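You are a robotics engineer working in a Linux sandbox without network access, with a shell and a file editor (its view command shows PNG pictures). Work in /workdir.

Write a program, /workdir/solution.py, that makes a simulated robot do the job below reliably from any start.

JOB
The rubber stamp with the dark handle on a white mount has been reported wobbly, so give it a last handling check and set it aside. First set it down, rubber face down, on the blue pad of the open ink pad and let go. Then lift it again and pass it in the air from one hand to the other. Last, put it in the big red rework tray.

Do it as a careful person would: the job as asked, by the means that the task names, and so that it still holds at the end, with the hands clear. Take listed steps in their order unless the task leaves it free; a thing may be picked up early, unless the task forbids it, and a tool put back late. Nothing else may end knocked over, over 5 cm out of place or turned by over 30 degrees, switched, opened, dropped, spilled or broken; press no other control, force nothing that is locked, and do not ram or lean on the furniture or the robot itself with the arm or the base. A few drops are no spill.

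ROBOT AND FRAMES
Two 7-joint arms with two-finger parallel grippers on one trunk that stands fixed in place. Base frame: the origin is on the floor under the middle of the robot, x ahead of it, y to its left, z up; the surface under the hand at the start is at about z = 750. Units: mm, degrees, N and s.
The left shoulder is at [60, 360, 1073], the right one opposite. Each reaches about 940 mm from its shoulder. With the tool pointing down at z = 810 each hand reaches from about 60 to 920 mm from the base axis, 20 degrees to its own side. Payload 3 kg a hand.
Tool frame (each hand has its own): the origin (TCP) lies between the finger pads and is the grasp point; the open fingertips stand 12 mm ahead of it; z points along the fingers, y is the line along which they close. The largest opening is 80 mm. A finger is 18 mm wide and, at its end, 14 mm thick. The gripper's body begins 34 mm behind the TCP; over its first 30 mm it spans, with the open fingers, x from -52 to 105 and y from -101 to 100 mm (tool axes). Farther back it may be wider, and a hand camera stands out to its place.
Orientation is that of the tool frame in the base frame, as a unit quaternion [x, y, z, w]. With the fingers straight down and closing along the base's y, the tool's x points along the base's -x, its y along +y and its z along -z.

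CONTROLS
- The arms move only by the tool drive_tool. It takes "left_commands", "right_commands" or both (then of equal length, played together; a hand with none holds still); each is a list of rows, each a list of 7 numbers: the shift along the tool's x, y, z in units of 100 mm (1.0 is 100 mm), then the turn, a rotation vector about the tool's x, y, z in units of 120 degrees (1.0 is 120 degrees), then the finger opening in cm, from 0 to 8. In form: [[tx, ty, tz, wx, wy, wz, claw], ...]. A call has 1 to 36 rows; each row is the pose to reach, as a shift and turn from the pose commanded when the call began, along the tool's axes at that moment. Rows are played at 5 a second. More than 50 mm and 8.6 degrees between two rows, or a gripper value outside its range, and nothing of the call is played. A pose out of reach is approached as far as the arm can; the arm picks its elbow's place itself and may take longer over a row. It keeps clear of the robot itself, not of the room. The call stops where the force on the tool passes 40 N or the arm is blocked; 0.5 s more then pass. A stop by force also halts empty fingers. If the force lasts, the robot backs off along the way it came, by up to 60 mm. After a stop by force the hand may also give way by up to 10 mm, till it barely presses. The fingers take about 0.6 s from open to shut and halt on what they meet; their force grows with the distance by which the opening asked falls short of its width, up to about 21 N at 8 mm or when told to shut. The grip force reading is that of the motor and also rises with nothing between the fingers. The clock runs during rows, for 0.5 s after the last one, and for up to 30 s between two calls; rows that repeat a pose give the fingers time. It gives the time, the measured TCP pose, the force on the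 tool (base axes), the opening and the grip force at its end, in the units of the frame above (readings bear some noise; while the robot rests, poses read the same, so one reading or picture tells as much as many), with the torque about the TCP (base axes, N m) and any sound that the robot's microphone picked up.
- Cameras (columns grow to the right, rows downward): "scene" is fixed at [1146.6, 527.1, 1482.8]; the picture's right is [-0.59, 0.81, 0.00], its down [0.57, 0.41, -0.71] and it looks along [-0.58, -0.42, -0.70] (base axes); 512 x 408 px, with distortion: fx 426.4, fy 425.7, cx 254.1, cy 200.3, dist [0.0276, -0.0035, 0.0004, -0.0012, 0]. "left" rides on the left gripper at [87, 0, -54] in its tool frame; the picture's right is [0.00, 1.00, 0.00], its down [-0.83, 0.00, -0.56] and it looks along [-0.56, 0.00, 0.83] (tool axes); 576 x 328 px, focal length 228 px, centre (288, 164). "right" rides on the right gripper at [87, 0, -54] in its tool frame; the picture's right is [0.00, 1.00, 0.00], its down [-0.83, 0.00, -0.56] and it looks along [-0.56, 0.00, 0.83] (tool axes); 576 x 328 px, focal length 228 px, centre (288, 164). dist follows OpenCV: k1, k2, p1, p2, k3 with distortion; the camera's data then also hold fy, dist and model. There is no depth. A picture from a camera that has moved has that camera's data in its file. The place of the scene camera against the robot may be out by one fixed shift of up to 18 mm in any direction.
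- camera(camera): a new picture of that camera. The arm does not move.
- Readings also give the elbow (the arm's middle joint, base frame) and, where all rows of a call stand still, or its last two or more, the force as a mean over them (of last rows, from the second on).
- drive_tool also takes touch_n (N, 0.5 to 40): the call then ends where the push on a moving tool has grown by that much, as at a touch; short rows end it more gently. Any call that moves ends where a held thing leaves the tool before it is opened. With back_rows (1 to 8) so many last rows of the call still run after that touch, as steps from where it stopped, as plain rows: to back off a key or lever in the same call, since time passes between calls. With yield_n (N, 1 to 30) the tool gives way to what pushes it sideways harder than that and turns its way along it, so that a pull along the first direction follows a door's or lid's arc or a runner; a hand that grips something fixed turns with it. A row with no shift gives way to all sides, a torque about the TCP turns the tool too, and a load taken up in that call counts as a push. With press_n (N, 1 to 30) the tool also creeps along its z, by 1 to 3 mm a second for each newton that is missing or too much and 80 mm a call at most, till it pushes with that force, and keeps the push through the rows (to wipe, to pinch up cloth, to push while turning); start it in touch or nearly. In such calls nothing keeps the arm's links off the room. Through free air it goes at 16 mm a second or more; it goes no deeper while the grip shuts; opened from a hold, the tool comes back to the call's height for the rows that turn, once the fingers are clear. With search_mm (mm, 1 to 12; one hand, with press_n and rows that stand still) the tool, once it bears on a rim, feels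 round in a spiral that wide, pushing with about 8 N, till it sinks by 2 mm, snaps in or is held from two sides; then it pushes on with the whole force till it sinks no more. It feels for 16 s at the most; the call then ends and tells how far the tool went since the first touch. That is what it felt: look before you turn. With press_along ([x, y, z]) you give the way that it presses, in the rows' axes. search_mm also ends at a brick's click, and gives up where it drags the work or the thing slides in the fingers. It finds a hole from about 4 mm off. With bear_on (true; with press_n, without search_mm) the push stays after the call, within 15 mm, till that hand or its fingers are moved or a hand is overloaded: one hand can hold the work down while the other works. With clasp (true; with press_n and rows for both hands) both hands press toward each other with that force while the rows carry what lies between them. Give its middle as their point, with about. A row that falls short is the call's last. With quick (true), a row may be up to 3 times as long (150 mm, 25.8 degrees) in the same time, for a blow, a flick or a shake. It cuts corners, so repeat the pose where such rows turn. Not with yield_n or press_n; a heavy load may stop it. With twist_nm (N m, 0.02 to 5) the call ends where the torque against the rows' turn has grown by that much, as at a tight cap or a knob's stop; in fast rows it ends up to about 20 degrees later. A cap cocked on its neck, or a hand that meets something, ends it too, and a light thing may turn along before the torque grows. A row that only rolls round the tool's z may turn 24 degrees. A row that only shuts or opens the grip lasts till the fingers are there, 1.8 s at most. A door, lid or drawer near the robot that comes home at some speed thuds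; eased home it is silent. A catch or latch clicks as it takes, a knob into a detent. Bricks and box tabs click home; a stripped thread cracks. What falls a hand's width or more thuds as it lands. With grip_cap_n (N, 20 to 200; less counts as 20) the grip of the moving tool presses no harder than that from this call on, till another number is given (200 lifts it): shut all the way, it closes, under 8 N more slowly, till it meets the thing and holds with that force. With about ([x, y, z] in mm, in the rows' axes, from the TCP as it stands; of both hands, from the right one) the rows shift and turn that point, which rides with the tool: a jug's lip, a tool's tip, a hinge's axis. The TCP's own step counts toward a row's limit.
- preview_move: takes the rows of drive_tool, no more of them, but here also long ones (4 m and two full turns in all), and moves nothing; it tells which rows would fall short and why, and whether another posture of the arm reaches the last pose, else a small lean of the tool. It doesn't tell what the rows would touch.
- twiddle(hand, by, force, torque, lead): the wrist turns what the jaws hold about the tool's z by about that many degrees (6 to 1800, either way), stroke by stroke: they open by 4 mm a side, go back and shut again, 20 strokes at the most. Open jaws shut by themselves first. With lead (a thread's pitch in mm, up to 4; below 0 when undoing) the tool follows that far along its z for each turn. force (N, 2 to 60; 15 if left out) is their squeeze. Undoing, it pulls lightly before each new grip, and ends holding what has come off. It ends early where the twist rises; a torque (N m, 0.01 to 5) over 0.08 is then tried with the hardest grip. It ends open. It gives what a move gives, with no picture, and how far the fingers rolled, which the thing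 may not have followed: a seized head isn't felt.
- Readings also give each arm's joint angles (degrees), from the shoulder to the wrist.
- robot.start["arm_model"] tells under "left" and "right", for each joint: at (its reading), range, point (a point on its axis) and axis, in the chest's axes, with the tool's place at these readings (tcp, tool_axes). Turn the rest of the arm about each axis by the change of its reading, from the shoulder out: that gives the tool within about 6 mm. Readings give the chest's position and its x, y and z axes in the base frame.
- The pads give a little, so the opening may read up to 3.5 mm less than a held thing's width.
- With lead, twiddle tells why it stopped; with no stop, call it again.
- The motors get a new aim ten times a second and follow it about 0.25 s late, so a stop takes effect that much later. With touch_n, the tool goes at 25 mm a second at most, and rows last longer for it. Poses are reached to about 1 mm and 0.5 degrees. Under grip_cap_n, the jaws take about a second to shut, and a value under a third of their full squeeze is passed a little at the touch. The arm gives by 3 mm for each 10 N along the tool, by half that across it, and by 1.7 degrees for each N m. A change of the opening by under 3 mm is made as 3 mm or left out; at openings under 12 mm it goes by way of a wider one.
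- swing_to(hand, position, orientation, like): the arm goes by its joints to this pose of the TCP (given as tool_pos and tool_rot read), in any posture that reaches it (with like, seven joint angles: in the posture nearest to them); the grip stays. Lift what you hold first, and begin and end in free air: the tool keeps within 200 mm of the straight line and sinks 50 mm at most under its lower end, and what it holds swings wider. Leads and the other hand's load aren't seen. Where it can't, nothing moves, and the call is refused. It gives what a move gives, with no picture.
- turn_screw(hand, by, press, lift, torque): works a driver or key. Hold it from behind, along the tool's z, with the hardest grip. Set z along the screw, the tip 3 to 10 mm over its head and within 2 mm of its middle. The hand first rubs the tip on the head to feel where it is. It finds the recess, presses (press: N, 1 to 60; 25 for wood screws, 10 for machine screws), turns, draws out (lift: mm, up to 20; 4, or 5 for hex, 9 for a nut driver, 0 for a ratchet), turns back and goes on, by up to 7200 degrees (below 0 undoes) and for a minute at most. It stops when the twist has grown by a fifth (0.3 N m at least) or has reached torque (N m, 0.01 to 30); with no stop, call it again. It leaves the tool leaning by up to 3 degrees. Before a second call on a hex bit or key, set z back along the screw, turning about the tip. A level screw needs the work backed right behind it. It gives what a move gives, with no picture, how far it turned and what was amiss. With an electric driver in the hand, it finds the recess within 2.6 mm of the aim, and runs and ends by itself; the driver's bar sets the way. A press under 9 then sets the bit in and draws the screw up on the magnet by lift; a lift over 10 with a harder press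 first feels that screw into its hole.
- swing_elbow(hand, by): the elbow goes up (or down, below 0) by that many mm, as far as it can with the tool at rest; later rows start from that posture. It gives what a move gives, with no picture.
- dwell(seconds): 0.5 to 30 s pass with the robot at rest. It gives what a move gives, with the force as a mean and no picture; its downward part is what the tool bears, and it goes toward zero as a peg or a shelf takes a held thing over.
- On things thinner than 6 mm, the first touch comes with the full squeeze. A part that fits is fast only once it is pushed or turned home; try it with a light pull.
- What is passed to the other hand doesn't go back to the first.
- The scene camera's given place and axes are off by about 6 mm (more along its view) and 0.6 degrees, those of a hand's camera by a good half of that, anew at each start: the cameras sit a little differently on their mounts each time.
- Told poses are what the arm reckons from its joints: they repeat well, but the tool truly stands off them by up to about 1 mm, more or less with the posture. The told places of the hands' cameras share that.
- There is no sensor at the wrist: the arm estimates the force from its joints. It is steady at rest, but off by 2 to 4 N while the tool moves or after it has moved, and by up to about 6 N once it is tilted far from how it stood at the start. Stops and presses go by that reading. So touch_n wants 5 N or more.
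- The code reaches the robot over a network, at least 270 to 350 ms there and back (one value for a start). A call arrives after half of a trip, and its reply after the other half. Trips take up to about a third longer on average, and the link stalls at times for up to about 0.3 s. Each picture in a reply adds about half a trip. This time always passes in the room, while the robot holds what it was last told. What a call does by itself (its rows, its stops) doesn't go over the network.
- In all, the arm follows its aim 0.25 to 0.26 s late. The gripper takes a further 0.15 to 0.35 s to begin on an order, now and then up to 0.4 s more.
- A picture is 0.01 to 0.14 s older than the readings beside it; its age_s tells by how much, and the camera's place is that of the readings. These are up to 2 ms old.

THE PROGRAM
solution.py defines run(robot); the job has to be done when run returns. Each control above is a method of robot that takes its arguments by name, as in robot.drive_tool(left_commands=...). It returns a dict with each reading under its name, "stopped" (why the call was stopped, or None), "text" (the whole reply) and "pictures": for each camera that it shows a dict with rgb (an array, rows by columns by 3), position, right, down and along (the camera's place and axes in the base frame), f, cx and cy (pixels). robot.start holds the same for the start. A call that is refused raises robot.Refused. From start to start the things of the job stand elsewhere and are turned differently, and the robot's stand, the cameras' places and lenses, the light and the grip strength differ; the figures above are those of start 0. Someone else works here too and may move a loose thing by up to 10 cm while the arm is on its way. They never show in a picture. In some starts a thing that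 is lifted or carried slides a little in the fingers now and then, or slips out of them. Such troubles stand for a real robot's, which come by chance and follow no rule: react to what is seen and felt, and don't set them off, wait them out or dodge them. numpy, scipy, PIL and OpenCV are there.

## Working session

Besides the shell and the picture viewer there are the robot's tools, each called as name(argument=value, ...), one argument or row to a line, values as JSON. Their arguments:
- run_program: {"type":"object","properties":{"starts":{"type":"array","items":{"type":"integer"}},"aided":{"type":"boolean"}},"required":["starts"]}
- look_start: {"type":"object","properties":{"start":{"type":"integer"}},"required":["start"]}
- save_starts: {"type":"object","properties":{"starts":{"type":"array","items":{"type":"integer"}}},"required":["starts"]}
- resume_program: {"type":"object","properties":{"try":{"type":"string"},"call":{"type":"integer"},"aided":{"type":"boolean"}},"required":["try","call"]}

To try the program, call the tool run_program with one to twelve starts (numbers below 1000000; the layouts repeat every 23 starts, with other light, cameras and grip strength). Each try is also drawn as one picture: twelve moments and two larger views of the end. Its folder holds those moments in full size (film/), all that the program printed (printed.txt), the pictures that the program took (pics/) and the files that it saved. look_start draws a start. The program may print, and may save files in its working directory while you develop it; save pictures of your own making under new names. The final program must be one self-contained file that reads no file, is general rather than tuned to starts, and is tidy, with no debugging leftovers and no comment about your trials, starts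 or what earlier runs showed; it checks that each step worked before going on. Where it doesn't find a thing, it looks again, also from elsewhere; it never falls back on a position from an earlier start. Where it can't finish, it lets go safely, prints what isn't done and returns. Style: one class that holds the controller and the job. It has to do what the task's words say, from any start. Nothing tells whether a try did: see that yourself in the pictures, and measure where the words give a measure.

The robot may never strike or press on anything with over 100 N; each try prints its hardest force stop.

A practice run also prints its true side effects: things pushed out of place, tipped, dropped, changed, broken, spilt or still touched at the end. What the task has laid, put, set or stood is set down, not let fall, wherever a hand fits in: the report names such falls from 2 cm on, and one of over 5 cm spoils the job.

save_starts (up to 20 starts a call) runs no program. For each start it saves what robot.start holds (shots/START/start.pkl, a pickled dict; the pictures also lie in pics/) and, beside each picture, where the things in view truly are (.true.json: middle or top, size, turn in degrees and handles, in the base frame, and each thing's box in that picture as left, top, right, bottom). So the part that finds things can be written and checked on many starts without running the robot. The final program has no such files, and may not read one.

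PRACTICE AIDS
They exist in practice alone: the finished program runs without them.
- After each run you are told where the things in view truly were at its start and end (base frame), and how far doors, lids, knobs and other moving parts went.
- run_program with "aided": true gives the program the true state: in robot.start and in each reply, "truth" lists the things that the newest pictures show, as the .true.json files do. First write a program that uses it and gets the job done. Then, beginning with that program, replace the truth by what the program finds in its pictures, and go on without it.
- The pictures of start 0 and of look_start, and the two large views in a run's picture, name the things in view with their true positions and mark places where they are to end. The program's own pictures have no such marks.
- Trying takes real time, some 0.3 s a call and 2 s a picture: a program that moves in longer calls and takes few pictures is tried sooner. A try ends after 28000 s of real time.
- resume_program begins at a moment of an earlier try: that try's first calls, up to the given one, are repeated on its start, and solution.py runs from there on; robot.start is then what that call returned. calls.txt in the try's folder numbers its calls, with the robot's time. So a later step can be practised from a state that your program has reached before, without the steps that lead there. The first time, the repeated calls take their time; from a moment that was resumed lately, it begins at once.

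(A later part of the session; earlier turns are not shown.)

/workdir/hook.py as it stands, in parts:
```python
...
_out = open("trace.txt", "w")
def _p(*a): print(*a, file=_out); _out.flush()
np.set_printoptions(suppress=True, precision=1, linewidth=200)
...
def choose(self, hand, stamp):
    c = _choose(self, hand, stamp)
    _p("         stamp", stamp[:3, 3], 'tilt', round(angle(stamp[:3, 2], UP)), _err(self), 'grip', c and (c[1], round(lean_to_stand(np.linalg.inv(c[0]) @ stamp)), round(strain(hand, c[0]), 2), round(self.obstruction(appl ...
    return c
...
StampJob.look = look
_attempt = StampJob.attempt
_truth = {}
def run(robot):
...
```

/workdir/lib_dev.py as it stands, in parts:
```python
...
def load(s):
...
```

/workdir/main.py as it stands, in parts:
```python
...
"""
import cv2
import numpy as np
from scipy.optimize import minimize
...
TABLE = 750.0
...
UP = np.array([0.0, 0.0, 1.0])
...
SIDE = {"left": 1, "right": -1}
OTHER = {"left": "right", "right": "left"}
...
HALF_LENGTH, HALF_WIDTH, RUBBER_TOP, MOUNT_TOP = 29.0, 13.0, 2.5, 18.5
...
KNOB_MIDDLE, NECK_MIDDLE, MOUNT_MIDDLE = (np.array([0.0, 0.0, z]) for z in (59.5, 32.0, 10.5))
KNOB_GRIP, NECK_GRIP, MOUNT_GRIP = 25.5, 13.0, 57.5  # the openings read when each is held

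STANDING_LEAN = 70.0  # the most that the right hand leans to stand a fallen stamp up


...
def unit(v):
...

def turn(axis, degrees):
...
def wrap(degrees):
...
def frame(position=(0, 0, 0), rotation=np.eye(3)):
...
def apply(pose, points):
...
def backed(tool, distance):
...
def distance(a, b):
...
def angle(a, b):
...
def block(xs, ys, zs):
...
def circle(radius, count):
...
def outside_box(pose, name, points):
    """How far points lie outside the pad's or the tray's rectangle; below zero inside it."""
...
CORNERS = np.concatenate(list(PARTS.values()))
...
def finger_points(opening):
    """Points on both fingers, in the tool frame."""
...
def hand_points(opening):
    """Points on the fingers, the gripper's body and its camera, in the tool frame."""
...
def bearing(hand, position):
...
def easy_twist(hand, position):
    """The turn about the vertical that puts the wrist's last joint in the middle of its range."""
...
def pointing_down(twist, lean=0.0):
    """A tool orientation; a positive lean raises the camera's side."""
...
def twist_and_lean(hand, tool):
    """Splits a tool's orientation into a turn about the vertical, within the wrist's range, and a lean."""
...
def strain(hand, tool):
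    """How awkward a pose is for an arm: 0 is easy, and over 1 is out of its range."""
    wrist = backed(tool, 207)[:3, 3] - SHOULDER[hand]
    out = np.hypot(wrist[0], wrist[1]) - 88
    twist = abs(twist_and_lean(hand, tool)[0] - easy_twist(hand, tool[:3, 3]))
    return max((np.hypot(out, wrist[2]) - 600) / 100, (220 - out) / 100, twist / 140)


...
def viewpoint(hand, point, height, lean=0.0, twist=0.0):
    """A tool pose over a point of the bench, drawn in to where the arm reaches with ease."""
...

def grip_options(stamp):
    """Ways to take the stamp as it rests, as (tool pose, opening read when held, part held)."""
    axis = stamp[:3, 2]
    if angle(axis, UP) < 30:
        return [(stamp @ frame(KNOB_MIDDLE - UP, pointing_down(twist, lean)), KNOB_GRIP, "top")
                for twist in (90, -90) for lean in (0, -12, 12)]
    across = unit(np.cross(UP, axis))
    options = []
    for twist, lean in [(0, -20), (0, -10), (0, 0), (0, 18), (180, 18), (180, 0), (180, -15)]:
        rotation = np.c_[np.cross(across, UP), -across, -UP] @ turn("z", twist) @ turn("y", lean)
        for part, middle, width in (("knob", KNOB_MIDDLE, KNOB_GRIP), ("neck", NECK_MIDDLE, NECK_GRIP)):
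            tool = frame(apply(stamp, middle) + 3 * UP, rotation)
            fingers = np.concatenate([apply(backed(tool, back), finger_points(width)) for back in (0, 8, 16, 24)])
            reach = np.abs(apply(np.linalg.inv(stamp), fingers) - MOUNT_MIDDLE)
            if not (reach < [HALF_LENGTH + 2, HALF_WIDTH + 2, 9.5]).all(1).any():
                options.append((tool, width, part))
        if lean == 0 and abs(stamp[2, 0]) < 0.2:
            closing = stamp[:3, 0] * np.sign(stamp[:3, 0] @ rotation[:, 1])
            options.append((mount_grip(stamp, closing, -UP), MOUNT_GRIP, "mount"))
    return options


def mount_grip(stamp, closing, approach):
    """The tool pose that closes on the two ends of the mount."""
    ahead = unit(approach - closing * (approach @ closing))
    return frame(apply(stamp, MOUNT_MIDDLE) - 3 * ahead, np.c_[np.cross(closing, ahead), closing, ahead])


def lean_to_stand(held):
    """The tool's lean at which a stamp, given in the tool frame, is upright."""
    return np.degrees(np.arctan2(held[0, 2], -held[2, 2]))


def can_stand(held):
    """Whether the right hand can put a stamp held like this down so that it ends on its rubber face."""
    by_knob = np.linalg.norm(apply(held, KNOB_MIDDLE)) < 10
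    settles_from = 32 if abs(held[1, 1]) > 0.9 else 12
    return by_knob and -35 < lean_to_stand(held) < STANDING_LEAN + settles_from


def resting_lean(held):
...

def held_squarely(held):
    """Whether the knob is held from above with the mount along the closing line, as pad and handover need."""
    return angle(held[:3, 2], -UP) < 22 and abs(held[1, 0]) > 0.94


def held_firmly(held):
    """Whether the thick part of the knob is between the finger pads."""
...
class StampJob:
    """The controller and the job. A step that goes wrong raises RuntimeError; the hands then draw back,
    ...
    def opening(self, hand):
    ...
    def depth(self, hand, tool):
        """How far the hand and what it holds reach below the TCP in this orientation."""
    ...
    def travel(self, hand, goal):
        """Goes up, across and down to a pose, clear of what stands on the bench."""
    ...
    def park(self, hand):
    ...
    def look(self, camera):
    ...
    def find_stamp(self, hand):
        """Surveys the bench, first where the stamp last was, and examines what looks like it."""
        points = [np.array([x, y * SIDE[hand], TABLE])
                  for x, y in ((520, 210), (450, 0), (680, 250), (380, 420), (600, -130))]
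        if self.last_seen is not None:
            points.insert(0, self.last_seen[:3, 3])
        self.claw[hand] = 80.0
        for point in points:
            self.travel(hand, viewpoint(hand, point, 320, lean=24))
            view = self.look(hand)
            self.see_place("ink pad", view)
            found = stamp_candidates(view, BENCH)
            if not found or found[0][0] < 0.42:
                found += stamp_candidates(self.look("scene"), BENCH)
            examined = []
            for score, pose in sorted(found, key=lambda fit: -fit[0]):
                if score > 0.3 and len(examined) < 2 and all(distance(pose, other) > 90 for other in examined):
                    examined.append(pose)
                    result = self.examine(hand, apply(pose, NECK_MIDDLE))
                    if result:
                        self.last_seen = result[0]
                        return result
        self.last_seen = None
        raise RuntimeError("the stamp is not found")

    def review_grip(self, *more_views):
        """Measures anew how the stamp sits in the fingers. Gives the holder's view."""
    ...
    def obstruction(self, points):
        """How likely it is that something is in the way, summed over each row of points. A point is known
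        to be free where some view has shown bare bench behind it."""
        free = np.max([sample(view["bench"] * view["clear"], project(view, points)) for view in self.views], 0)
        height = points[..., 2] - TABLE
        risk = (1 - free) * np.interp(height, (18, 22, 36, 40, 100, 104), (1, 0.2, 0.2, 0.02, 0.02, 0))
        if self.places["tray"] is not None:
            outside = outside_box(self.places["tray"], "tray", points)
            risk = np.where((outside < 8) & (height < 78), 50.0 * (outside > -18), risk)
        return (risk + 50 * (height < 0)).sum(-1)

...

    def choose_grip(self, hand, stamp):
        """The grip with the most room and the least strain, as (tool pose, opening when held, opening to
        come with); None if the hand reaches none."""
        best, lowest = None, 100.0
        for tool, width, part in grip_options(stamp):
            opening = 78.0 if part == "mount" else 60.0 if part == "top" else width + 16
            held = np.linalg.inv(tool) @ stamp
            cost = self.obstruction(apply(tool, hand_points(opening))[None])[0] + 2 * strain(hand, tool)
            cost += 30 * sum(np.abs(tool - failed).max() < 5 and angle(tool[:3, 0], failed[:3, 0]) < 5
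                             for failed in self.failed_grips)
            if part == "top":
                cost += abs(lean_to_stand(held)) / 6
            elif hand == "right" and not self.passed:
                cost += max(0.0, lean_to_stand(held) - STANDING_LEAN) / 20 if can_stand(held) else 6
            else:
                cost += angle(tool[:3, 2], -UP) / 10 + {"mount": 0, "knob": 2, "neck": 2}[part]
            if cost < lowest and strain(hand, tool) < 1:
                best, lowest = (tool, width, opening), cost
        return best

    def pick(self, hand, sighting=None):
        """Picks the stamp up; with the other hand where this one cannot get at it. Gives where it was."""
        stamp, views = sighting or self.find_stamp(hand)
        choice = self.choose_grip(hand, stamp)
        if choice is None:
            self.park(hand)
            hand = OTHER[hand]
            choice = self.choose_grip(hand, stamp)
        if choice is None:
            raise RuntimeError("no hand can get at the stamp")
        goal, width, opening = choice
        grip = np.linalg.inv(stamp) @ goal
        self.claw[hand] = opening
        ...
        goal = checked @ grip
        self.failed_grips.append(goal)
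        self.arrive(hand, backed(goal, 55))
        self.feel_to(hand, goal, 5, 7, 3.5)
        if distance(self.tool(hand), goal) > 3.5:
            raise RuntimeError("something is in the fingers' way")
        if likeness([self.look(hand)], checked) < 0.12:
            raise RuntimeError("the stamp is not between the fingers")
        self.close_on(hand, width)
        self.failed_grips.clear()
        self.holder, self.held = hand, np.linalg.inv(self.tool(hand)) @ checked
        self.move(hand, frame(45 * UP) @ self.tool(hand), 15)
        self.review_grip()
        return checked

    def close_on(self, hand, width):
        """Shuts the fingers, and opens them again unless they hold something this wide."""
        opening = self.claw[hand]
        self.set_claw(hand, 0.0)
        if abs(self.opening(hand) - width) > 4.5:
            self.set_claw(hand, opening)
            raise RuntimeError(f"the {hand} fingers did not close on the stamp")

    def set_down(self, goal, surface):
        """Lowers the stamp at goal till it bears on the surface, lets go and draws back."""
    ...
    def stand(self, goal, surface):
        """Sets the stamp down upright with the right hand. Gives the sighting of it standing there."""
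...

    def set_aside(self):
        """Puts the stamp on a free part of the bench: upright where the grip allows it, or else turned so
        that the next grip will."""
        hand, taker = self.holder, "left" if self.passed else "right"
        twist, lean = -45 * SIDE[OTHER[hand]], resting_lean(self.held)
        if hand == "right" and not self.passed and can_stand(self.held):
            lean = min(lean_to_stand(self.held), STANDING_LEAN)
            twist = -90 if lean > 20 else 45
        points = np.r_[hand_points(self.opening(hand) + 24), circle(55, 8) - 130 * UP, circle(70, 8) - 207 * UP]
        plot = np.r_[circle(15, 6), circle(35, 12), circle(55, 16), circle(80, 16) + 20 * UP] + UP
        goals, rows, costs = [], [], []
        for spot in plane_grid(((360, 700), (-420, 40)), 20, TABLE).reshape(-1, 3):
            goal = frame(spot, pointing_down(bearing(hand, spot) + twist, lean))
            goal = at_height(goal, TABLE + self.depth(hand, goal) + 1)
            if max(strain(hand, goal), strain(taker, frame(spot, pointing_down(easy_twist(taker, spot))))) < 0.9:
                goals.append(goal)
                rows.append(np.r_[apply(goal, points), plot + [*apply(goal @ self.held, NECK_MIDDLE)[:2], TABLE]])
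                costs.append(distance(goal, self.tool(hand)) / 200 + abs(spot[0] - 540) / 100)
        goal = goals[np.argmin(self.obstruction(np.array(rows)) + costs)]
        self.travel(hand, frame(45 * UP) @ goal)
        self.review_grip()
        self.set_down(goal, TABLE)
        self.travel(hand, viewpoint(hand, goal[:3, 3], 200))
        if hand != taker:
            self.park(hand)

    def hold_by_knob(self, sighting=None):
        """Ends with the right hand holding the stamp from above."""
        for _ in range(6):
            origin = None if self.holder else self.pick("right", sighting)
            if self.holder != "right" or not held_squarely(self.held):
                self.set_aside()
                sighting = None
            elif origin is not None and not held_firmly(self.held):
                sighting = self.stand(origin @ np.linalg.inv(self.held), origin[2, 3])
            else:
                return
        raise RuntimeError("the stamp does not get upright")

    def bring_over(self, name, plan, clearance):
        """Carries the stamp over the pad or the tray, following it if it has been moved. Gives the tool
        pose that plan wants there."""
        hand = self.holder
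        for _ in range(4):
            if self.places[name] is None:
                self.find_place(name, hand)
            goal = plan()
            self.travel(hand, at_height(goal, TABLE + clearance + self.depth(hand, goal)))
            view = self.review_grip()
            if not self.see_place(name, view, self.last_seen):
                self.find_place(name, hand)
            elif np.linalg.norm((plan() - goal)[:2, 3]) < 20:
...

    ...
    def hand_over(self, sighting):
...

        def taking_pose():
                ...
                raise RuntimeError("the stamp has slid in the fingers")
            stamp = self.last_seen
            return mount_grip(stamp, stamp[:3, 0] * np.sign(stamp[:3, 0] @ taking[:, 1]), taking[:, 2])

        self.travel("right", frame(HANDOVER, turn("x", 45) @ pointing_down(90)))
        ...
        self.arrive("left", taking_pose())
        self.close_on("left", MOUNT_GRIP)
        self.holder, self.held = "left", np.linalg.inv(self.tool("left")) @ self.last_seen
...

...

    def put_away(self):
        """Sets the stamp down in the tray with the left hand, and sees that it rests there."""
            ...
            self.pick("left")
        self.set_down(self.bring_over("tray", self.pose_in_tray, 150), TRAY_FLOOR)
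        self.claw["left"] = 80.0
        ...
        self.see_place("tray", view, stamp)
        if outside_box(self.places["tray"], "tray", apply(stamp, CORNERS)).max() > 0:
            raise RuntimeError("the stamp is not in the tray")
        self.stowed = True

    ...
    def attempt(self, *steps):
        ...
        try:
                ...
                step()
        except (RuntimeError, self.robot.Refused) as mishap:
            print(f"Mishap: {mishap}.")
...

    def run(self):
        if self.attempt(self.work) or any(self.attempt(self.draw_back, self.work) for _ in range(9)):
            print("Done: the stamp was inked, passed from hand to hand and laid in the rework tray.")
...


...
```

```bash
cd /workdir && cat > ik.py <<'EOF'
import pickle, numpy as np
from scipy.spatial.transform import Rotation as Rot
from scipy.optimize import least_squares
import main as M
S = pickle.load(open('shots/0/start.pkl', 'rb'))
def fk(hand, q):
    m = S['arm_model'][hand]; T = np.eye(4); pts = []
    for j, a in zip(m['joints'], q):
        R = Rot.from_rotvec(np.array(j['axis']) * np.radians(a - j['at'])).as_matrix(); p = np.array(j['point'], float)
        pts.append(M.apply(T, p) + [0, 0, 1073]); T = T @ M.frame(p - R @ p, R)
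    tool = T @ M.frame(m['tcp'], np.array(m['tool_axes']).T); tool[2, 3] += 1073
    return tool, np.array(pts)
def ik(hand, goal, q0):
    rg = np.array([j['range'] for j in S['arm_model'][hand]['joints']])
    def r(q):
        t, _ = fk(hand, q)
        return np.r_[t[:3, 3] - goal[:3, 3], 300 * Rot.from_matrix(t[:3, :3] @ goal[:3, :3].T).as_rotvec(), 0.003 * (q - q0), 0.004*q[2]]
    s = least_squares(r, np.clip(q0, rg[:, 0] + 1, rg[:, 1] - 1), bounds=(rg[:, 0], rg[:, 1]))
    return s.x, np.linalg.norm(s.fun[:6])
if __name__ == '__main__':
    np.set_printoptions(suppress=True, precision=0, linewidth=200)
    m = S['arm_model']['right']; print({k: (v if k != 'joints' else '') for k, v in m.items()})
    for h in ('right', 'left'): print([j['range'] for j in S['arm_model'][h]['joints']])
    for spot in ((400, -400), (400, -200), (400, 0), (540, -400), (540, -200), (540, 0), (680, -300), (680, -50)):
        for tw in (-90, -60, 60, 90, 120):
            q = np.array([10, 20, 0, 125, 0, 35, -tw], float)
            for lean in (0, 25, 50, 70):
                g = M.frame((*spot, 808), M.pointing_down(M.bearing('right', spot) + tw, lean))
                q, e = ik('right', g, q)
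            print(spot, tw, q, round(e, 1), 'wrist z', fk('right', q)[1][4:, 2], 'strain', round(M.strain('right', g), 2))
EOF
python3 ik.py
```

```text
{'at': [11.75, 7.2, 4.48, 102.22, -0.59, 70.78, 16.22], 'range': [[-164.0, 164.0], [-99.0, 99.0], [-164.0, 164.0], [6.0, 174.0], [-164.0, 164.0], [-33.0, 179.0], [-209.0, 119.0]], 'point': [[60.0, -360.0, 0.0], [60.0, -360.0, 0.0], [98.8, -351.9, 313.5], [177.3, -329.0, 303.2], [551.3, -219.9, 253.5], [551.3, -219.9, 253.5], [635.4, -195.1, 146.2]], 'axis': [[0.0, 0.0, 1.0], [-0.2037, 0.979, 0.0], [0.1226, 0.0255, 0.9921], [-0.2789, 0.9603, 0.0098], [0.9049, 0.2662, -0.3321], [-0.2822, 0.9594, 0.0001], [-0.003, -0.0008, -1.0]], 'slides': [False, False, False, False, False, False, False], 'tcp': [635.1, -195.2, 46.2], 'tool_axes': [[-1.0, -0.003, 0.003], [-0.003, 1.0, -0.0008], [-0.003, -0.0008, -1.0]]}Traceback (most recent call last):
  File "/workdir/ik.py", line 23, in <module>
    for h in ('right', 'left'): print([j['range'] for j in S['arm_model'][h]['joints']])
                                                           ~~~~~~~~~~~~~~~~~^^^^^^^^^^
KeyError: 'joints'
```

```bash
cd /workdir && python3 - <<'EOF'
s = open('ik.py').read()
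s = s.replace("for j, a in zip(m['joints'], q):", "for j, a in zip([dict(axis=x, at=t, point=p) for x, t, p in zip(m['axis'], m['at'], m['point'])], q):")
s = s.replace("np.array([j['range'] for j in S['arm_model'][hand]['joints']])", "np.array(S['arm_model'][hand]['range'])")
s = s.replace("    m = S['arm_model']['right']; print({k: (v if k != 'joints' else '') for k, v in m.items()})\n    for h in ('right', 'left'): print([j['range'] for j in S['arm_model'][h]['joints']])\n", "    print(S['arm_model']['left']['range'])\n")
open('ik.py', 'w').write(s)
EOF
python3 ik.py
```

```text
[[-164.0, 164.0], [-99.0, 99.0], [-164.0, 164.0], [6.0, 174.0], [-164.0, 164.0], [-33.0, 179.0], [-209.0, 119.0]]
(400, -400) -90 [-32.  26.  -1. 143.  60.  76.  10.] 0.0 wrist z [960. 960. 842.] strain 0.96
(400, -400) -60 [-27.  32.   0. 130.  37.  84.  12.] 0.0 wrist z [960. 960. 842.] strain 0.75
(400, -400) 60 [ 16.  32.  -2. 130. -36.  84. -12.] 0.0 wrist z [960. 960. 842.] strain 0.11
(400, -400) 90 [ 21.  26.  -0. 143. -60.  75. -10.] 0.0 wrist z [960. 960. 842.] strain 0.32
(400, -400) 120 [ 20.  20.   2. 156. -91.  71.  -3.] 0.0 wrist z [961. 961. 842.] strain 0.54
(400, -200) -90 [ -2.  28.   2. 138.  61.  75.  13.] 0.0 wrist z [959. 959. 842.] strain 0.96
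(400, -200) -60 [  3.  35.   3. 124.  37.  86.  15.] 0.0 wrist z [959. 959. 842.] strain 0.75
(400, -200) 60 [ 46.  35.  -1. 124. -37.  86. -14.] 0.0 wrist z [959. 959. 842.] strain 0.11
(400, -200) 90 [ 51.  28.  -0. 138. -61.  76. -13.] 0.0 wrist z [959. 959. 842.] strain 0.32
(400, -200) 120 [ 49.  22.   2. 152. -92.  70.  -6.] 0.0 wrist z [961. 961. 842.] strain 0.54
(400, 0) -90 [ 19.  38.   8. 119.  60.  76.  24.] 0.0 wrist z [954. 954. 842.] strain 0.96
(400, 0) -60 [24. 48.  7. 99. 37. 93. 25.] 0.0 wrist z [954. 954. 842.] strain 0.75
(400, 0) 60 [ 66.  47.  -3.  99. -39.  95. -24.] 0.0 wrist z [954. 954. 842.] strain 0.11
(400, 0) 90 [ 70.  38.  -4. 118. -62.  78. -24.] 0.0 wrist z [955. 955. 842.] strain 0.32
(400, 0) 120 [ 68.  30.  -2. 134. -95.  67. -16.] 0.0 wrist z [958. 958. 842.] strain 0.54
(540, -400) -90 [-29.  37.   4. 121.  62.  77.  23.] 0.0 wrist z [955. 955. 842.] strain 0.96
(540, -400) -60 [-25.  46.   4. 102.  38.  93.  23.] 0.0 wrist z [955. 955. 842.] strain 0.75
(540, -400) 60 [ 17.  46.  -5. 102. -38.  93. -24.] 0.0 wrist z [955. 955. 842.] strain 0.11
(540, -400) 90 [ 22.  37.  -6. 121. -61.  76. -23.] 0.0 wrist z [955. 955. 842.] strain 0.32
(540, -400) 120 [ 19.  29.  -5. 137. -94.  66. -15.] 0.0 wrist z [959. 959. 842.] strain 0.54
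(540, -200) -90 [ -7.  39.   7. 117.  61.  77.  25.] 0.0 wrist z [954. 954. 842.] strain 0.96
(540, -200) -60 [-2. 49.  5. 96. 38. 95. 26.] 0.0 wrist z [953. 953. 842.] strain 0.75
(540, -200) 60 [ 39.  49.  -5.  96. -38.  95. -25.] 0.0 wrist z [953. 953. 842.] strain 0.11
(540, -200) 90 [ 43.  39.  -6. 117. -62.  77. -25.] 0.0 wrist z [954. 954. 842.] strain 0.32
(540, -200) 120 [ 41.  31.  -5. 133. -94.  65. -17.] 0.0 wrist z [958. 958. 842.] strain 0.54
(540, 0) -90 [11. 49. 10. 97. 59. 78. 35.] 0.0 wrist z [946. 946. 842.] strain 0.96
(540, 0) -60 [ 17.  64.   8.  67.  38. 104.  36.] 0.0 wrist z [945. 945. 842.] strain 0.75
(540, 0) 60 [ 55.  64.  -6.  67. -40. 104. -36.] 0.0 wrist z [946. 946. 842.] strain 0.59
(540, 0) 90 [ 60.  49.  -7.  97. -60.  79. -34.] 0.0 wrist z [947. 947. 842.] strain 0.32
(540, 0) 120 [ 59.  39.  -8. 116. -92.  61. -26.] 0.0 wrist z [953. 953. 842.] strain 0.54
(680, -300) -90 [-18.  52.   9.  92.  59.  79.  37.] 0.0 wrist z [945. 945. 842.] strain 0.96
(680, -300) -60 [-13.  70.   7.  56.  40. 107.  39.] 0.0 wrist z [943. 943. 842.] strain 0.8
(680, -300) 60 [ 24.  70.  -7.  56. -39. 107. -40.] 0.0 wrist z [943. 943. 842.] strain 0.8
(680, -300) 90 [ 30.  52.  -9.  92. -59.  79. -37.] 0.0 wrist z [944. 944. 842.] strain 0.32
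(680, -300) 120 [ 30.  42. -12. 112. -90.  59. -28.] 0.0 wrist z [952. 952. 842.] strain 0.54
(680, -50) -90 [ 4. 64. 11. 71. 56. 82. 47.] 0.0 wrist z [936. 936. 842.] strain 0.96
(680, -50) -60 [ -0.  93.  53.  27.   0. 110.  58.] 31.3 wrist z [931. 931. 850.] strain 1.46
(680, -50) 60 [ 54.  93. -53.  27.  -0. 110. -58.] 31.3 wrist z [931. 931. 850.] strain 1.46
(680, -50) 90 [ 48.  64.  -9.  71. -58.  83. -46.] 0.0 wrist z [936. 936. 842.] strain 0.61
(680, -50) 120 [ 49.  50. -13.  97. -86.  57. -36.] 0.0 wrist z [945. 945. 842.] strain 0.54
```

```bash
cd /workdir && python3 - <<'EOF'
s = open('main.py').read()
def rep(a, b, n=1):
    global s
    assert s.count(a) == n, (a, s.count(a))
    s = s.replace(a, b)
def between(a, b, new):
    global s
    i = s.index(a); j = s.index(b, i)
    s = s[:i] + new + s[j:]

rep('''KNOB_GRIP, NECK_GRIP, MOUNT_GRIP = 25.5, 13.0, 57.5  # the openings read when each is held

STANDING_LEAN = 70.0  # the most that the right hand leans to stand a fallen stamp up
''', '''BALANCE = np.array([0.0, 0.0, 25.0])  # about where its weight acts

# For each part that the fingers may take: the opening read when it is held, and the opening to come with.
GRIPS = {"top": (25.5, 60.0), "knob": (25.5, 42.0), "neck": (13.0, 30.0), "ends": (57.5, 78.0), "faces": (17.5, 34.0)}
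''')

rep('''    twist = abs(twist_and_lean(hand, tool)[0] - easy_twist(hand, tool[:3, 3]))
    return max((np.hypot(out, wrist[2]) - 600) / 100, (220 - out) / 100, twist / 140)
''', '''    forearm = np.r_[0.6 * unit(wrist[:2]), -0.8] @ tool[:3, :3]
    roll = wrap(np.degrees(np.arctan2(forearm[1], -forearm[0])) - 45 * SIDE[hand])
    return max((np.hypot(out, wrist[2]) - 600) / 100, (220 - out) / 100, abs(roll) / 140)
''')

between('def grip_options(stamp):', 'def held_squarely', '''def grip_options(stamp):
    """Ways to take the stamp as it rests, as (tool pose, part held)."""
    axis = stamp[:3, 2]
    if angle(axis, UP) < 30:
        return [(stamp @ frame(KNOB_MIDDLE - UP, pointing_down(twist, lean)), "top")
                for twist in (90, -90) for lean in (0, -12, 12)]
    across = unit(np.cross(UP, axis))
    options = []
    for sign, lean in product((1, -1), (-20, -10, 0, 18, 35)):
        rotation = jaws(sign * across, -UP) @ turn("y", lean)
        for part, middle in (("knob", KNOB_MIDDLE), ("neck", NECK_MIDDLE)):
            tool = frame(apply(stamp, middle) + 4 * UP, rotation)
            fingers = np.concatenate([apply(backed(tool, back), finger_points(GRIPS[part][0])) for back in (0, 8, 16)])
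            reach = np.abs(apply(np.linalg.inv(stamp), fingers) - MOUNT_MIDDLE)
            if not (reach < [HALF_LENGTH + 2, HALF_WIDTH + 2, 9.5]).all(1).any():
                options.append((tool, part))
        if abs(stamp[2, 0]) < 0.25:
            closing = stamp[:3, 0] * np.sign(stamp[:3, 0] @ rotation[:, 1])
            options.append((frame(apply(stamp, MOUNT_MIDDLE) + 4 * UP, jaws(closing, rotation[:, 2])), "ends"))
        for end in (21, -21):
            tool = frame(apply(stamp, (end, 0, MOUNT_TOP / 2)) + 4 * UP, jaws(sign * axis, -UP) @ turn("y", lean))
            if tool[:3, 2] @ stamp[:3, 0] * np.sign(end) < 0.05 and abs(axis[2]) < 0.4:
                options.append((tool, "faces"))
    return options


def jaws(closing, approach):
    """The tool orientation that closes along one direction and points as nearly as it can along another."""
    ahead = unit(approach - closing * (approach @ closing))
    return np.c_[np.cross(closing, ahead), closing, ahead]


def lean_to_stand(held):
    """The tool's lean at which a stamp, given in the tool frame, is upright."""
    return np.degrees(np.arctan2(held[0, 2], -held[2, 2]))


def standing_lean(held):
    """A lean of the tool, clear of the bench, from which the stamp settles on its rubber face; or None."""
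    lean = np.clip(lean_to_stand(held), -35, 70)
    settles_from = 30 if abs(held[1, 1]) > 0.9 else 12
    by_knob = np.linalg.inv(held)[2, 3] > 48
    return lean if by_knob and abs(lean - lean_to_stand(held)) < settles_from else None


def resting_lean(held):
    """A moderate lean of the tool at which the stamp has the least way to settle."""
    def cost(lean):
        return ((BALANCE - CORNERS) @ (pointing_down(0, lean) @ held[:3, :3])[2]).max() + abs(lean) / 15

    return min(range(-20, 36), key=cost)


''')
rep('import cv2\n', 'from itertools import product\n\nimport cv2\n')

rep('''            risk = np.where((outside < 8) & (height < 78), 50.0 * (outside > -18), risk)
''', '''            wall = np.interp(outside, (-24, -14, 0, 8), (0, 30, 30, 0))
            risk = np.where((outside < 8) & (height < 76), wall, risk)
''')

between('    def choose_grip(self, hand, stamp):', '        view = self.look(hand)\n        checked', '''    def choose_grip(self, hand, stamp):
        """The grip with the most room and the least strain, as (tool pose, part held); None if the hand
        gets at none."""
        best, lowest = None, 100.0
        for tool, part in grip_options(stamp):
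            held, points = np.linalg.inv(tool) @ stamp, hand_points(GRIPS[part][1])
            cost = self.obstruction(np.array([apply(backed(tool, back), points) for back in (0, 25, 55)])).max()
            cost += 2 * strain(hand, tool) + 30 * sum(
                distance(tool, failed) < 5 and angle(tool[:3, 0], failed[:3, 0]) < 5 for failed in self.failed_grips)
            if part == "top":
                cost += abs(lean_to_stand(held)) / 6
            elif hand == "right" and standing_lean(held) is not None:
                cost += abs(lean_to_stand(held) - standing_lean(held)) / 20
            else:
                cost += angle(tool[:3, 2], -UP) / 10 + {"ends": 4, "knob": 6, "neck": 6, "faces": 8}[part]
            if cost < lowest and strain(hand, tool) < 1:
                best, lowest = (tool, part), cost
        return best

    def pick(self, hand, sighting):
        """Picks the stamp up where it was sighted. Gives the pose that it had there."""
        stamp, views = sighting
        choice = self.choose_grip(hand, stamp)
        if choice is None:
            raise RuntimeError(f"the {hand} hand cannot get at the stamp")
        goal, part = choice
        grip = np.linalg.inv(stamp) @ goal
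        self.claw[hand] = GRIPS[part][1]
        hover = backed(goal, 55)
        if angle(self.tool(hand)[:3, 0], hover[:3, 0]) > 8 or distance(self.tool(hand), hover) > 25:
            self.travel(hand, hover)
''')
rep('''        self.close_on(hand, width)
''', '''        self.close_on(hand, part)
''')
rep('''    def close_on(self, hand, width):
        """Shuts the fingers, and opens them again unless they hold something this wide."""
''', '''    def close_on(self, hand, part):
        """Shuts the fingers, and opens them again unless they hold something as wide as this part."""
''')
rep('abs(self.opening(hand) - width) > 4.5', 'abs(self.opening(hand) - GRIPS[part][0]) > 4.5')

between('    def set_aside(self):', '    def bring_over', '''    def set_aside(self):
        """Puts the stamp on a free part of the bench: upright where the grip allows it, or else turned so
        that the right hand's next grip will."""
        hand, lean = self.holder, standing_lean(self.held)
        stands = lean is not None
        lean = lean if stands else resting_lean(self.held)
        points = np.r_[hand_points(self.opening(hand) + 24), circle(55, 8) - 130 * UP, circle(70, 8) - 207 * UP]
        plot = np.r_[circle(15, 6), circle(35, 12), circle(55, 16), circle(80, 16) + 20 * UP] + UP
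        level = TABLE + self.depth(hand, frame(rotation=pointing_down(0, lean))) + 1
        goals, rows, costs = [], [], []
        for spot, twist in product(block(range(360, 700, 20), range(-420, 40, 20), (level,)), (1, -1)):
            goal = frame(spot, pointing_down(bearing(hand, spot) + twist * (90 if lean > 35 else 45), lean))
            stamp = goal @ self.held
            retake = easy_twist("right", spot) if stands else np.degrees(np.arctan2(-stamp[1, 2], -stamp[0, 2]))
            effort = max(strain(hand, goal), strain("right", frame(spot, pointing_down(retake))))
            goals.append(goal)
            rows.append(np.r_[apply(goal, points), plot + [*apply(stamp, NECK_MIDDLE)[:2], TABLE]])
            costs.append(distance(goal, self.tool(hand)) / 100 + abs(spot[0] - 540) / 150 + 100 * max(0, effort - 0.7))
        goal = goals[np.argmin(self.obstruction(np.array(rows)) + costs)]
        self.travel(hand, frame(45 * UP) @ goal)
        self.review_grip()
        self.set_down(goal, TABLE)
        self.travel(hand, viewpoint(hand, goal[:3, 3], 200))
        self.park("left")

    def hold_by_knob(self, sighting=None):
        """Ends with the right hand holding the stamp from above. The left one helps where the right one
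        cannot get at it."""
        for _ in range(6):
            origin = None
            if self.holder is None:
                sighting = sighting or self.find_stamp("right")
                hand = "right" if self.choose_grip("right", sighting[0]) else "left"
                self.park(OTHER[hand])
                origin = self.pick(hand, sighting)
            if self.holder != "right" or not held_squarely(self.held):
                self.set_aside()
                sighting = None
            elif origin is not None and not held_firmly(self.held):
                sighting = self.stand(origin @ np.linalg.inv(self.held), origin[2, 3])
            else:
                return
        raise RuntimeError("the stamp does not get upright")

''')
rep('''            stamp = self.last_seen
            return mount_grip(stamp, stamp[:3, 0] * np.sign(stamp[:3, 0] @ taking[:, 1]), taking[:, 2])
''', '''            length = self.last_seen[:3, 0]
            rotation = jaws(length * np.sign(length @ taking[:, 1]), taking[:, 2])
            return backed(frame(apply(self.last_seen, MOUNT_MIDDLE), rotation), 3)
''')
rep('self.close_on("left", MOUNT_GRIP)', 'self.close_on("left", "ends")')
between('    def put_away(self):', '        self.set_down(self.bring_over("tray"', '''    def in_tray(self, stamp):
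        return outside_box(self.places["tray"], "tray", apply(stamp, CORNERS)).max() < 0

    def put_away(self):
        """Sets the stamp down in the tray with the left hand, and sees that it rests there."""
        self.park("right")
        if self.holder is None:
            sighting = self.find_stamp("left")
            if self.in_tray(sighting[0]) and not self.choose_grip("left", sighting[0]):
                print("The stamp has fallen into the tray where no hand fits in; it stays there.")
                self.stowed = True
                return
            self.pick("left", sighting)
''')
rep('''        if outside_box(self.places["tray"], "tray", apply(stamp, CORNERS)).max() > 0:
''', '''        if not self.in_tray(stamp):
''')
rep('except (RuntimeError, self.robot.Refused) as mishap:', 'except Exception as mishap:')
rep('self.attempt(self.draw_back, self.work) for _ in range(9)', 'self.attempt(self.draw_back, self.work) for _ in range(19)')
open('main.py', 'w').write(s)

s = open('hook.py').read()
rep('''c and (c[1], round(lean_to_stand(np.linalg.inv(c[0]) @ stamp)), round(strain(hand, c[0]), 2), round(self.obstruction(apply(c[0], hand_points(c[2]))[None])[0], 1)))''',
    '''c and (hand, c[1], 'lean', round(angle(c[0][:3, 2], -UP)), 'tostand', round(lean_to_stand(np.linalg.inv(c[0]) @ stamp)), round(strain(hand, c[0]), 2), round(self.obstruction(apply(c[0], hand_points(GRIPS[c[1]][1]))[None])[0], 1)))''')
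rep('''_attempt = StampJob.attempt
''', '''import traceback
def attempt(self, *steps):
    try:
        for step in steps: step()
    except Exception as e:
        _p(f"{self.readings['time_s']:6.1f} !! {e!r}"[:300])
        if not isinstance(e, RuntimeError): _p(traceback.format_exc()); print("BUG", repr(e)[:200])
        return False
    return True
StampJob.attempt = attempt
''')
rep('''def _p(*a): print(*a, file=_out); _out.flush()''', '''def _p(*a): print(" ".join(str(x) for x in a).replace("np.float64", ""), file=_out); _out.flush()''')
open('hook.py', 'w').write(s)
EOF
cat > drops.py <<'EOF'


# ======== practice scenario: the harness opens the fingers during some carries
def scenario(job):
    robot = job.robot
    rng = np.random.default_rng(int(abs(robot.start["pictures"]["scene"]["rgb"].astype(int).sum())) % 100000 + SEED)
    left = dict(PLAN)
    inner = StampJob.drive
    def drive(self, hand, poses, **o):
        phase = "left" if self.passed else "inked" if self.inked else "fresh"
        if self.holder == hand and not o and len(poses) >= 6 and left.get(phase, 0) > 0:
            left[phase] -= 1
            k = int(rng.integers(0, len(poses) - 2))
            real = robot.drive_tool
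            def fake(**a):
                rows = a[hand + "_commands"][:k + 4]
                for r in rows[k:]: r[6] = 8.0
                return real(**{hand + "_commands": rows})
            robot.drive_tool = fake
            _p("  >>> harness drop", phase, k, len(poses))
            try: inner(self, hand, poses)
            finally: robot.drive_tool = real
            self.holder = None
            raise RuntimeError("harness drop")
        return inner(self, hand, poses, **o)
    StampJob.drive = drive
EOF
(cat main.py hook.py drops.py; echo 'SEED=0; PLAN={"fresh":1,"inked":1,"left":1}') > solution.py
cat > summ.py <<'EOF'
import sys, glob, re
for d in sorted(glob.glob(f'runs/{sys.argv[1]}_*'), key=lambda d: int(d.split('start')[1].split('_')[0])):
    t = open(d + '/trace.txt').read().splitlines()
    steps = [l.split('> ')[1].split()[0] for l in t if ' > ' in l]
    end = [l for l in t if re.match(r'\s*\d+\.\d ', l)][-1].split()[0]
    print(d[5:], end + 's', ' '.join(f'{k}:{steps.count(k)}' for k in ('pick', 'find_stamp', 'examine', 'find_place', 'set_aside', 'set_down', 'draw_back')))
    if len(sys.argv) > 2 and any('!!' in l for l in t):
        last = ''; tm = ''
        for l in t:
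            if re.match(r'\s*\d+\.\d ', l): tm = l.split()[0]
            if '!!' in l: print('    ', l.replace('RuntimeError', '')[:110])
            elif l.strip().startswith('stamp') and l != last:
                last = l
                if "'top'" not in l or len(sys.argv) > 3: print('    ', tm, re.sub(r"\s+", ' ', l).replace("'", '').replace('TRUE-err, ', '')[:170])
EOF
```

```text
(no output)
```

run_program(
  starts=[13,14,15,16,17,18,19,20],
  aided=true,
)

```text
start 13: the program ran to its end; ended at 300 s after 176 calls; force stops 0; side effects: none; picture: runs/009_start13/film.png
truly, at the start (base frame, mm): rubber stamp middle [617.0, -397.0, 787.0], turned -55.0 degrees; ink pad top [541.0, -254.0, 764.0], turned 9.0 degrees; rework tray middle [563.0, 357.0, 785.0], turned -11.0 degrees; parts scale tare button middle [694.0, -35.0, 769.0], slid to -0.0 (shut 0.0, open 2.0); parts scale middle [780.0, 20.0, 759.0], turned -90.0 degrees; ink pad middle [535.0, -218.0, 758.0], turned 9.0 degrees; marker pen middle [760.0, -130.0, 759.0], turned -172.0 degrees; bench brush middle [700.0, -380.0, 767.0], turned -90.0 degrees
truly, at the end (base frame, mm): rubber stamp middle [560.0, 328.0, 767.0], turned -11.0 degrees; ink pad top [541.0, -254.0, 764.0], turned 9.0 degrees; rework tray middle [563.0, 357.0, 785.0], turned -11.0 degrees; ink pad middle [535.0, -218.0, 758.0], turned 9.0 degrees; bench brush middle [700.0, -380.0, 767.0], turned -90.0 degrees; parts scale middle [780.0, 20.0, 759.0], turned -90.0 degrees; lot book middle [705.0, -520.0, 753.0], turned -90.0 degrees; parts scale tare button middle [694.0, -35.0, 769.0], slid to -0.0 (shut 0.0, open 2.0)
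truly, parts that move: parts scale tare button slides from 0 (shut) to 2 (open) mm: -0 at the start, -0 to -0 on the way, -0 at the end
Done: the stamp was inked, passed from hand to hand and laid in the rework tray.

start 14: the program ran to its end; ended at 490 s after 252 calls; force stops 0; side effects: stamp was dropped, not set down; rubber stamp was let fall 10 cm into its place; picture: runs/009_start14/film.png
truly, at the start (base frame, mm): rubber stamp middle [544.0, -207.0, 787.0], turned -99.0 degrees; ink pad top [409.0, 26.0, 764.0], turned -40.0 degrees; rework tray middle [612.0, 384.0, 785.0], turned 172.0 degrees; parts scale tare button middle [644.0, -35.0, 769.0], slid to -0.0 (shut 0.0, open 2.0); marker pen middle [710.0, -130.0, 759.0], turned -172.0 degrees; bench brush middle [650.0, -380.0, 767.0], turned -90.0 degrees; ink pad middle [432.0, 54.0, 758.0], turned -40.0 degrees; parts scale middle [730.0, 20.0, 759.0], turned -90.0 degrees; flux cleaner wick pot middle [840.0, -250.0, 799.0], turned -180.0 degrees
truly, at the end (base frame, mm): rubber stamp middle [575.0, -28.0, 771.0], turned 174.0 degrees; ink pad top [409.0, 26.0, 764.0], turned -40.0 degrees; rework tray middle [612.0, 384.0, 785.0], turned 172.0 degrees; bench brush middle [650.0, -380.0, 767.0], turned -90.0 degrees; lot book middle [655.0, -520.0, 753.0], turned -90.0 degrees
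truly, parts that move: parts scale tare button slides from 0 (shut) to 2 (open) mm: -0 at the start, -0 to -0 on the way, -0 at the end
Not done: passing it to the other hand, putting it in the tray.

start 15: the program ran to its end; ended at 1300 s after 759 calls; force stops 0; side effects: stamp was dropped, not set down; rubber stamp was let fall 10 cm into its place; picture: runs/009_start15/film.png
truly, at the start (base frame, mm): rubber stamp middle [334.0, -256.0, 787.0], turned -134.0 degrees; ink pad top [324.0, -94.0, 764.0], turned -17.0 degrees; rework tray middle [647.0, 402.0, 785.0], turned 10.0 degrees; flux cleaner wick pot middle [740.0, -200.0, 799.0], turned -180.0 degrees; marker pen middle [610.0, -80.0, 759.0], turned -172.0 degrees; bench brush middle [550.0, -330.0, 767.0], turned -90.0 degrees; parts scale tare button middle [544.0, 15.0, 769.0], slid to -0.0 (shut 0.0, open 2.0); parts scale middle [630.0, 70.0, 759.0], turned -90.0 degrees; ink pad middle [335.0, -59.0, 758.0], turned -17.0 degrees; lot book middle [555.0, -470.0, 753.0], turned -90.0 degrees
truly, at the end (base frame, mm): rubber stamp middle [376.0, -43.0, 773.0], turned -8.0 degrees; ink pad top [324.0, -94.0, 764.0], turned -17.0 degrees; rework tray middle [647.0, 402.0, 785.0], turned 10.0 degrees; bench brush middle [550.0, -330.0, 767.0], turned -90.0 degrees; lot book middle [555.0, -470.0, 753.0], turned -90.0 degrees
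truly, parts that move: parts scale tare button slides from 0 (shut) to 2 (open) mm: -0 at the start, -0 to -0 on the way, -0 at the end
Not done: passing it to the other hand, putting it in the tray.

start 16: the program ran to its end; ended at 329 s after 194 calls; force stops 0; side effects: none; picture: runs/009_start16/film.png
truly, at the start (base frame, mm): rubber stamp middle [405.0, -315.0, 787.0], turned -72.0 degrees; ink pad top [476.0, -59.0, 764.0], turned -76.0 degrees; rework tray middle [527.0, 303.0, 785.0], turned -174.0 degrees; bench brush middle [700.0, -380.0, 767.0], turned -90.0 degrees; ink pad middle [511.0, -50.0, 758.0], turned -76.0 degrees; marker pen middle [760.0, -130.0, 759.0], turned -172.0 degrees; parts scale tare button middle [694.0, -35.0, 769.0], slid to -0.0 (shut 0.0, open 2.0); parts scale middle [780.0, 20.0, 759.0], turned -90.0 degrees; lot book middle [705.0, -520.0, 753.0], turned -90.0 degrees; flux cleaner wick pot middle [890.0, -250.0, 799.0], turned -180.0 degrees
truly, at the end (base frame, mm): rubber stamp middle [525.0, 324.0, 767.0], turned -176.0 degrees; ink pad top [476.0, -59.0, 764.0], turned -76.0 degrees; rework tray middle [527.0, 303.0, 785.0], turned -174.0 degrees; ink pad middle [511.0, -50.0, 758.0], turned -76.0 degrees; bench brush middle [700.0, -380.0, 767.0], turned -90.0 degrees; parts scale tare button middle [694.0, -35.0, 769.0], slid to -0.0 (shut 0.0, open 2.0); parts scale middle [780.0, 20.0, 759.0], turned -90.0 degrees; lot book middle [705.0, -520.0, 753.0], turned -90.0 degrees
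truly, parts that move: parts scale tare button slides from 0 (shut) to 2 (open) mm: -0 at the start, -0 to -0 on the way, -0 at the end
Done: the stamp was inked, passed from hand to hand and laid in the rework tray.

start 17: the program ran to its end; ended at 547 s after 269 calls; force stops 0; side effects: stamp was dropped, not set down; rubber stamp was let fall 10 cm into its place; picture: runs/009_start17/film.png
truly, at the start (base frame, mm): rubber stamp middle [483.0, -124.0, 787.0], turned 137.0 degrees; ink pad top [616.0, -298.0, 764.0], turned 32.0 degrees; rework tray middle [687.0, 345.0, 785.0], turned -87.0 degrees; ink pad middle [597.0, -267.0, 758.0], turned 32.0 degrees; parts scale tare button middle [744.0, -35.0, 769.0], slid to -0.0 (shut 0.0, open 2.0); bench brush middle [750.0, -380.0, 767.0], turned -90.0 degrees; marker pen middle [810.0, -130.0, 759.0], turned -172.0 degrees
truly, at the end (base frame, mm): rubber stamp middle [662.0, -123.0, 771.0], turned 11.0 degrees; ink pad top [616.0, -298.0, 764.0], turned 32.0 degrees; rework tray middle [687.0, 345.0, 785.0], turned -87.0 degrees; ink pad middle [597.0, -267.0, 758.0], turned 32.0 degrees; bench brush middle [750.0, -380.0, 767.0], turned -90.0 degrees
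truly, parts that move: parts scale tare button slides from 0 (shut) to 2 (open) mm: -0 at the start, -0 to -0 on the way, -0 at the end
Not done: passing it to the other hand, putting it in the tray.

start 18: the program ran to its end; ended at 232 s after 132 calls; force stops 0; side effects: none; picture: runs/009_start18/film.png
truly, at the start (base frame, mm): rubber stamp middle [550.0, -242.0, 787.0], turned 19.0 degrees; ink pad top [489.0, -13.0, 764.0], turned 158.0 degrees; rework tray middle [544.0, 370.0, 785.0], turned -2.0 degrees; bench brush middle [650.0, -380.0, 767.0], turned -90.0 degrees; marker pen middle [710.0, -130.0, 759.0], turned -172.0 degrees; flux cleaner wick pot middle [840.0, -250.0, 799.0], turned 180.0 degrees; ink pad middle [475.0, -46.0, 758.0], turned 158.0 degrees; parts scale tare button middle [644.0, -35.0, 769.0], slid to -0.0 (shut 0.0, open 2.0); parts scale middle [730.0, 20.0, 759.0], turned -90.0 degrees; lot book middle [655.0, -520.0, 753.0], turned -90.0 degrees
truly, at the end (base frame, mm): rubber stamp middle [545.0, 389.0, 767.0], turned -4.0 degrees; ink pad top [488.0, -12.0, 764.0], turned 158.0 degrees; rework tray middle [544.0, 370.0, 785.0], turned -2.0 degrees; bench brush middle [650.0, -380.0, 767.0], turned -90.0 degrees; lot book middle [655.0, -520.0, 753.0], turned -90.0 degrees; parts scale middle [730.0, 20.0, 759.0], turned -90.0 degrees; ink pad middle [475.0, -45.0, 758.0], turned 158.0 degrees; parts scale tare button middle [644.0, -35.0, 769.0], slid to -0.0 (shut 0.0, open 2.0)
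truly, parts that move: parts scale tare button slides from 0 (shut) to 2 (open) mm: -0 at the start, -0 to -0 on the way, -0 at the end
Done: the stamp was inked, passed from hand to hand and laid in the rework tray.

start 19: the program ran to its end; ended at 437 s after 251 calls; force stops 0; side effects: stamp was dropped, not set down; rubber stamp was let fall 10 cm into its place; picture: runs/009_start19/film.png
truly, at the start (base frame, mm): rubber stamp middle [491.0, -412.0, 787.0], turned -31.0 degrees; ink pad top [530.0, -106.0, 764.0], turned 134.0 degrees; rework tray middle [641.0, 374.0, 785.0], turned -171.0 degrees; ink pad middle [504.0, -131.0, 758.0], turned 134.0 degrees; bench brush middle [650.0, -380.0, 767.0], turned -90.0 degrees; marker pen middle [710.0, -130.0, 759.0], turned -172.0 degrees; parts scale tare button middle [644.0, -35.0, 769.0], slid to -0.0 (shut 0.0, open 2.0); parts scale middle [730.0, 20.0, 759.0], turned -90.0 degrees; flux cleaner wick pot middle [840.0, -250.0, 799.0], turned 180.0 degrees; lot book middle [655.0, -520.0, 753.0], turned -90.0 degrees
truly, at the end (base frame, mm): rubber stamp middle [492.0, -15.0, 771.0], turned -149.0 degrees; ink pad top [529.0, -106.0, 764.0], turned 135.0 degrees; rework tray middle [641.0, 374.0, 785.0], turned -171.0 degrees; bench brush middle [650.0, -380.0, 767.0], turned -90.0 degrees; lot book middle [655.0, -520.0, 753.0], turned -90.0 degrees; ink pad middle [504.0, -132.0, 758.0], turned 135.0 degrees
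truly, parts that move: parts scale tare button slides from 0 (shut) to 2 (open) mm: -0 at the start, -0 to -0 on the way, -0 at the end
Not done: passing it to the other hand, putting it in the tray.

start 20: the program ran to its end; ended at 634 s after 378 calls; force stops 0; side effects: stamp was dropped, not set down; rubber stamp was let fall 10 cm into its place; picture: runs/009_start20/film.png
truly, at the start (base frame, mm): rubber stamp middle [635.0, -151.0, 787.0], turned 142.0 degrees; ink pad top [424.0, -26.0, 764.0], turned -166.0 degrees; rework tray middle [435.0, 385.0, 785.0], turned -174.0 degrees; flux cleaner wick pot middle [740.0, -200.0, 799.0], turned -180.0 degrees; marker pen middle [610.0, -80.0, 759.0], turned -172.0 degrees; bench brush middle [550.0, -330.0, 767.0], turned -90.0 degrees; parts scale tare button middle [544.0, 15.0, 769.0], slid to -0.0 (shut 0.0, open 2.0); ink pad middle [433.0, -61.0, 758.0], turned -166.0 degrees; parts scale middle [630.0, 70.0, 759.0], turned -90.0 degrees; lot book middle [555.0, -470.0, 753.0], turned -90.0 degrees; brass standoff middle [879.0, 49.0, 767.0], turned -155.0 degrees
truly, at the end (base frame, mm): rubber stamp middle [525.0, 422.0, 767.0], turned 32.0 degrees; ink pad top [424.0, -26.0, 764.0], turned -166.0 degrees; rework tray middle [435.0, 385.0, 785.0], turned -174.0 degrees; bench brush middle [550.0, -330.0, 767.0], turned -90.0 degrees; lot book middle [555.0, -470.0, 753.0], turned -90.0 degrees
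truly, parts that move: parts scale tare button slides from 0 (shut) to 2 (open) mm: -0 at the start, -0 to -0 on the way, -0 at the end
Not done: putting it in the tray.
```

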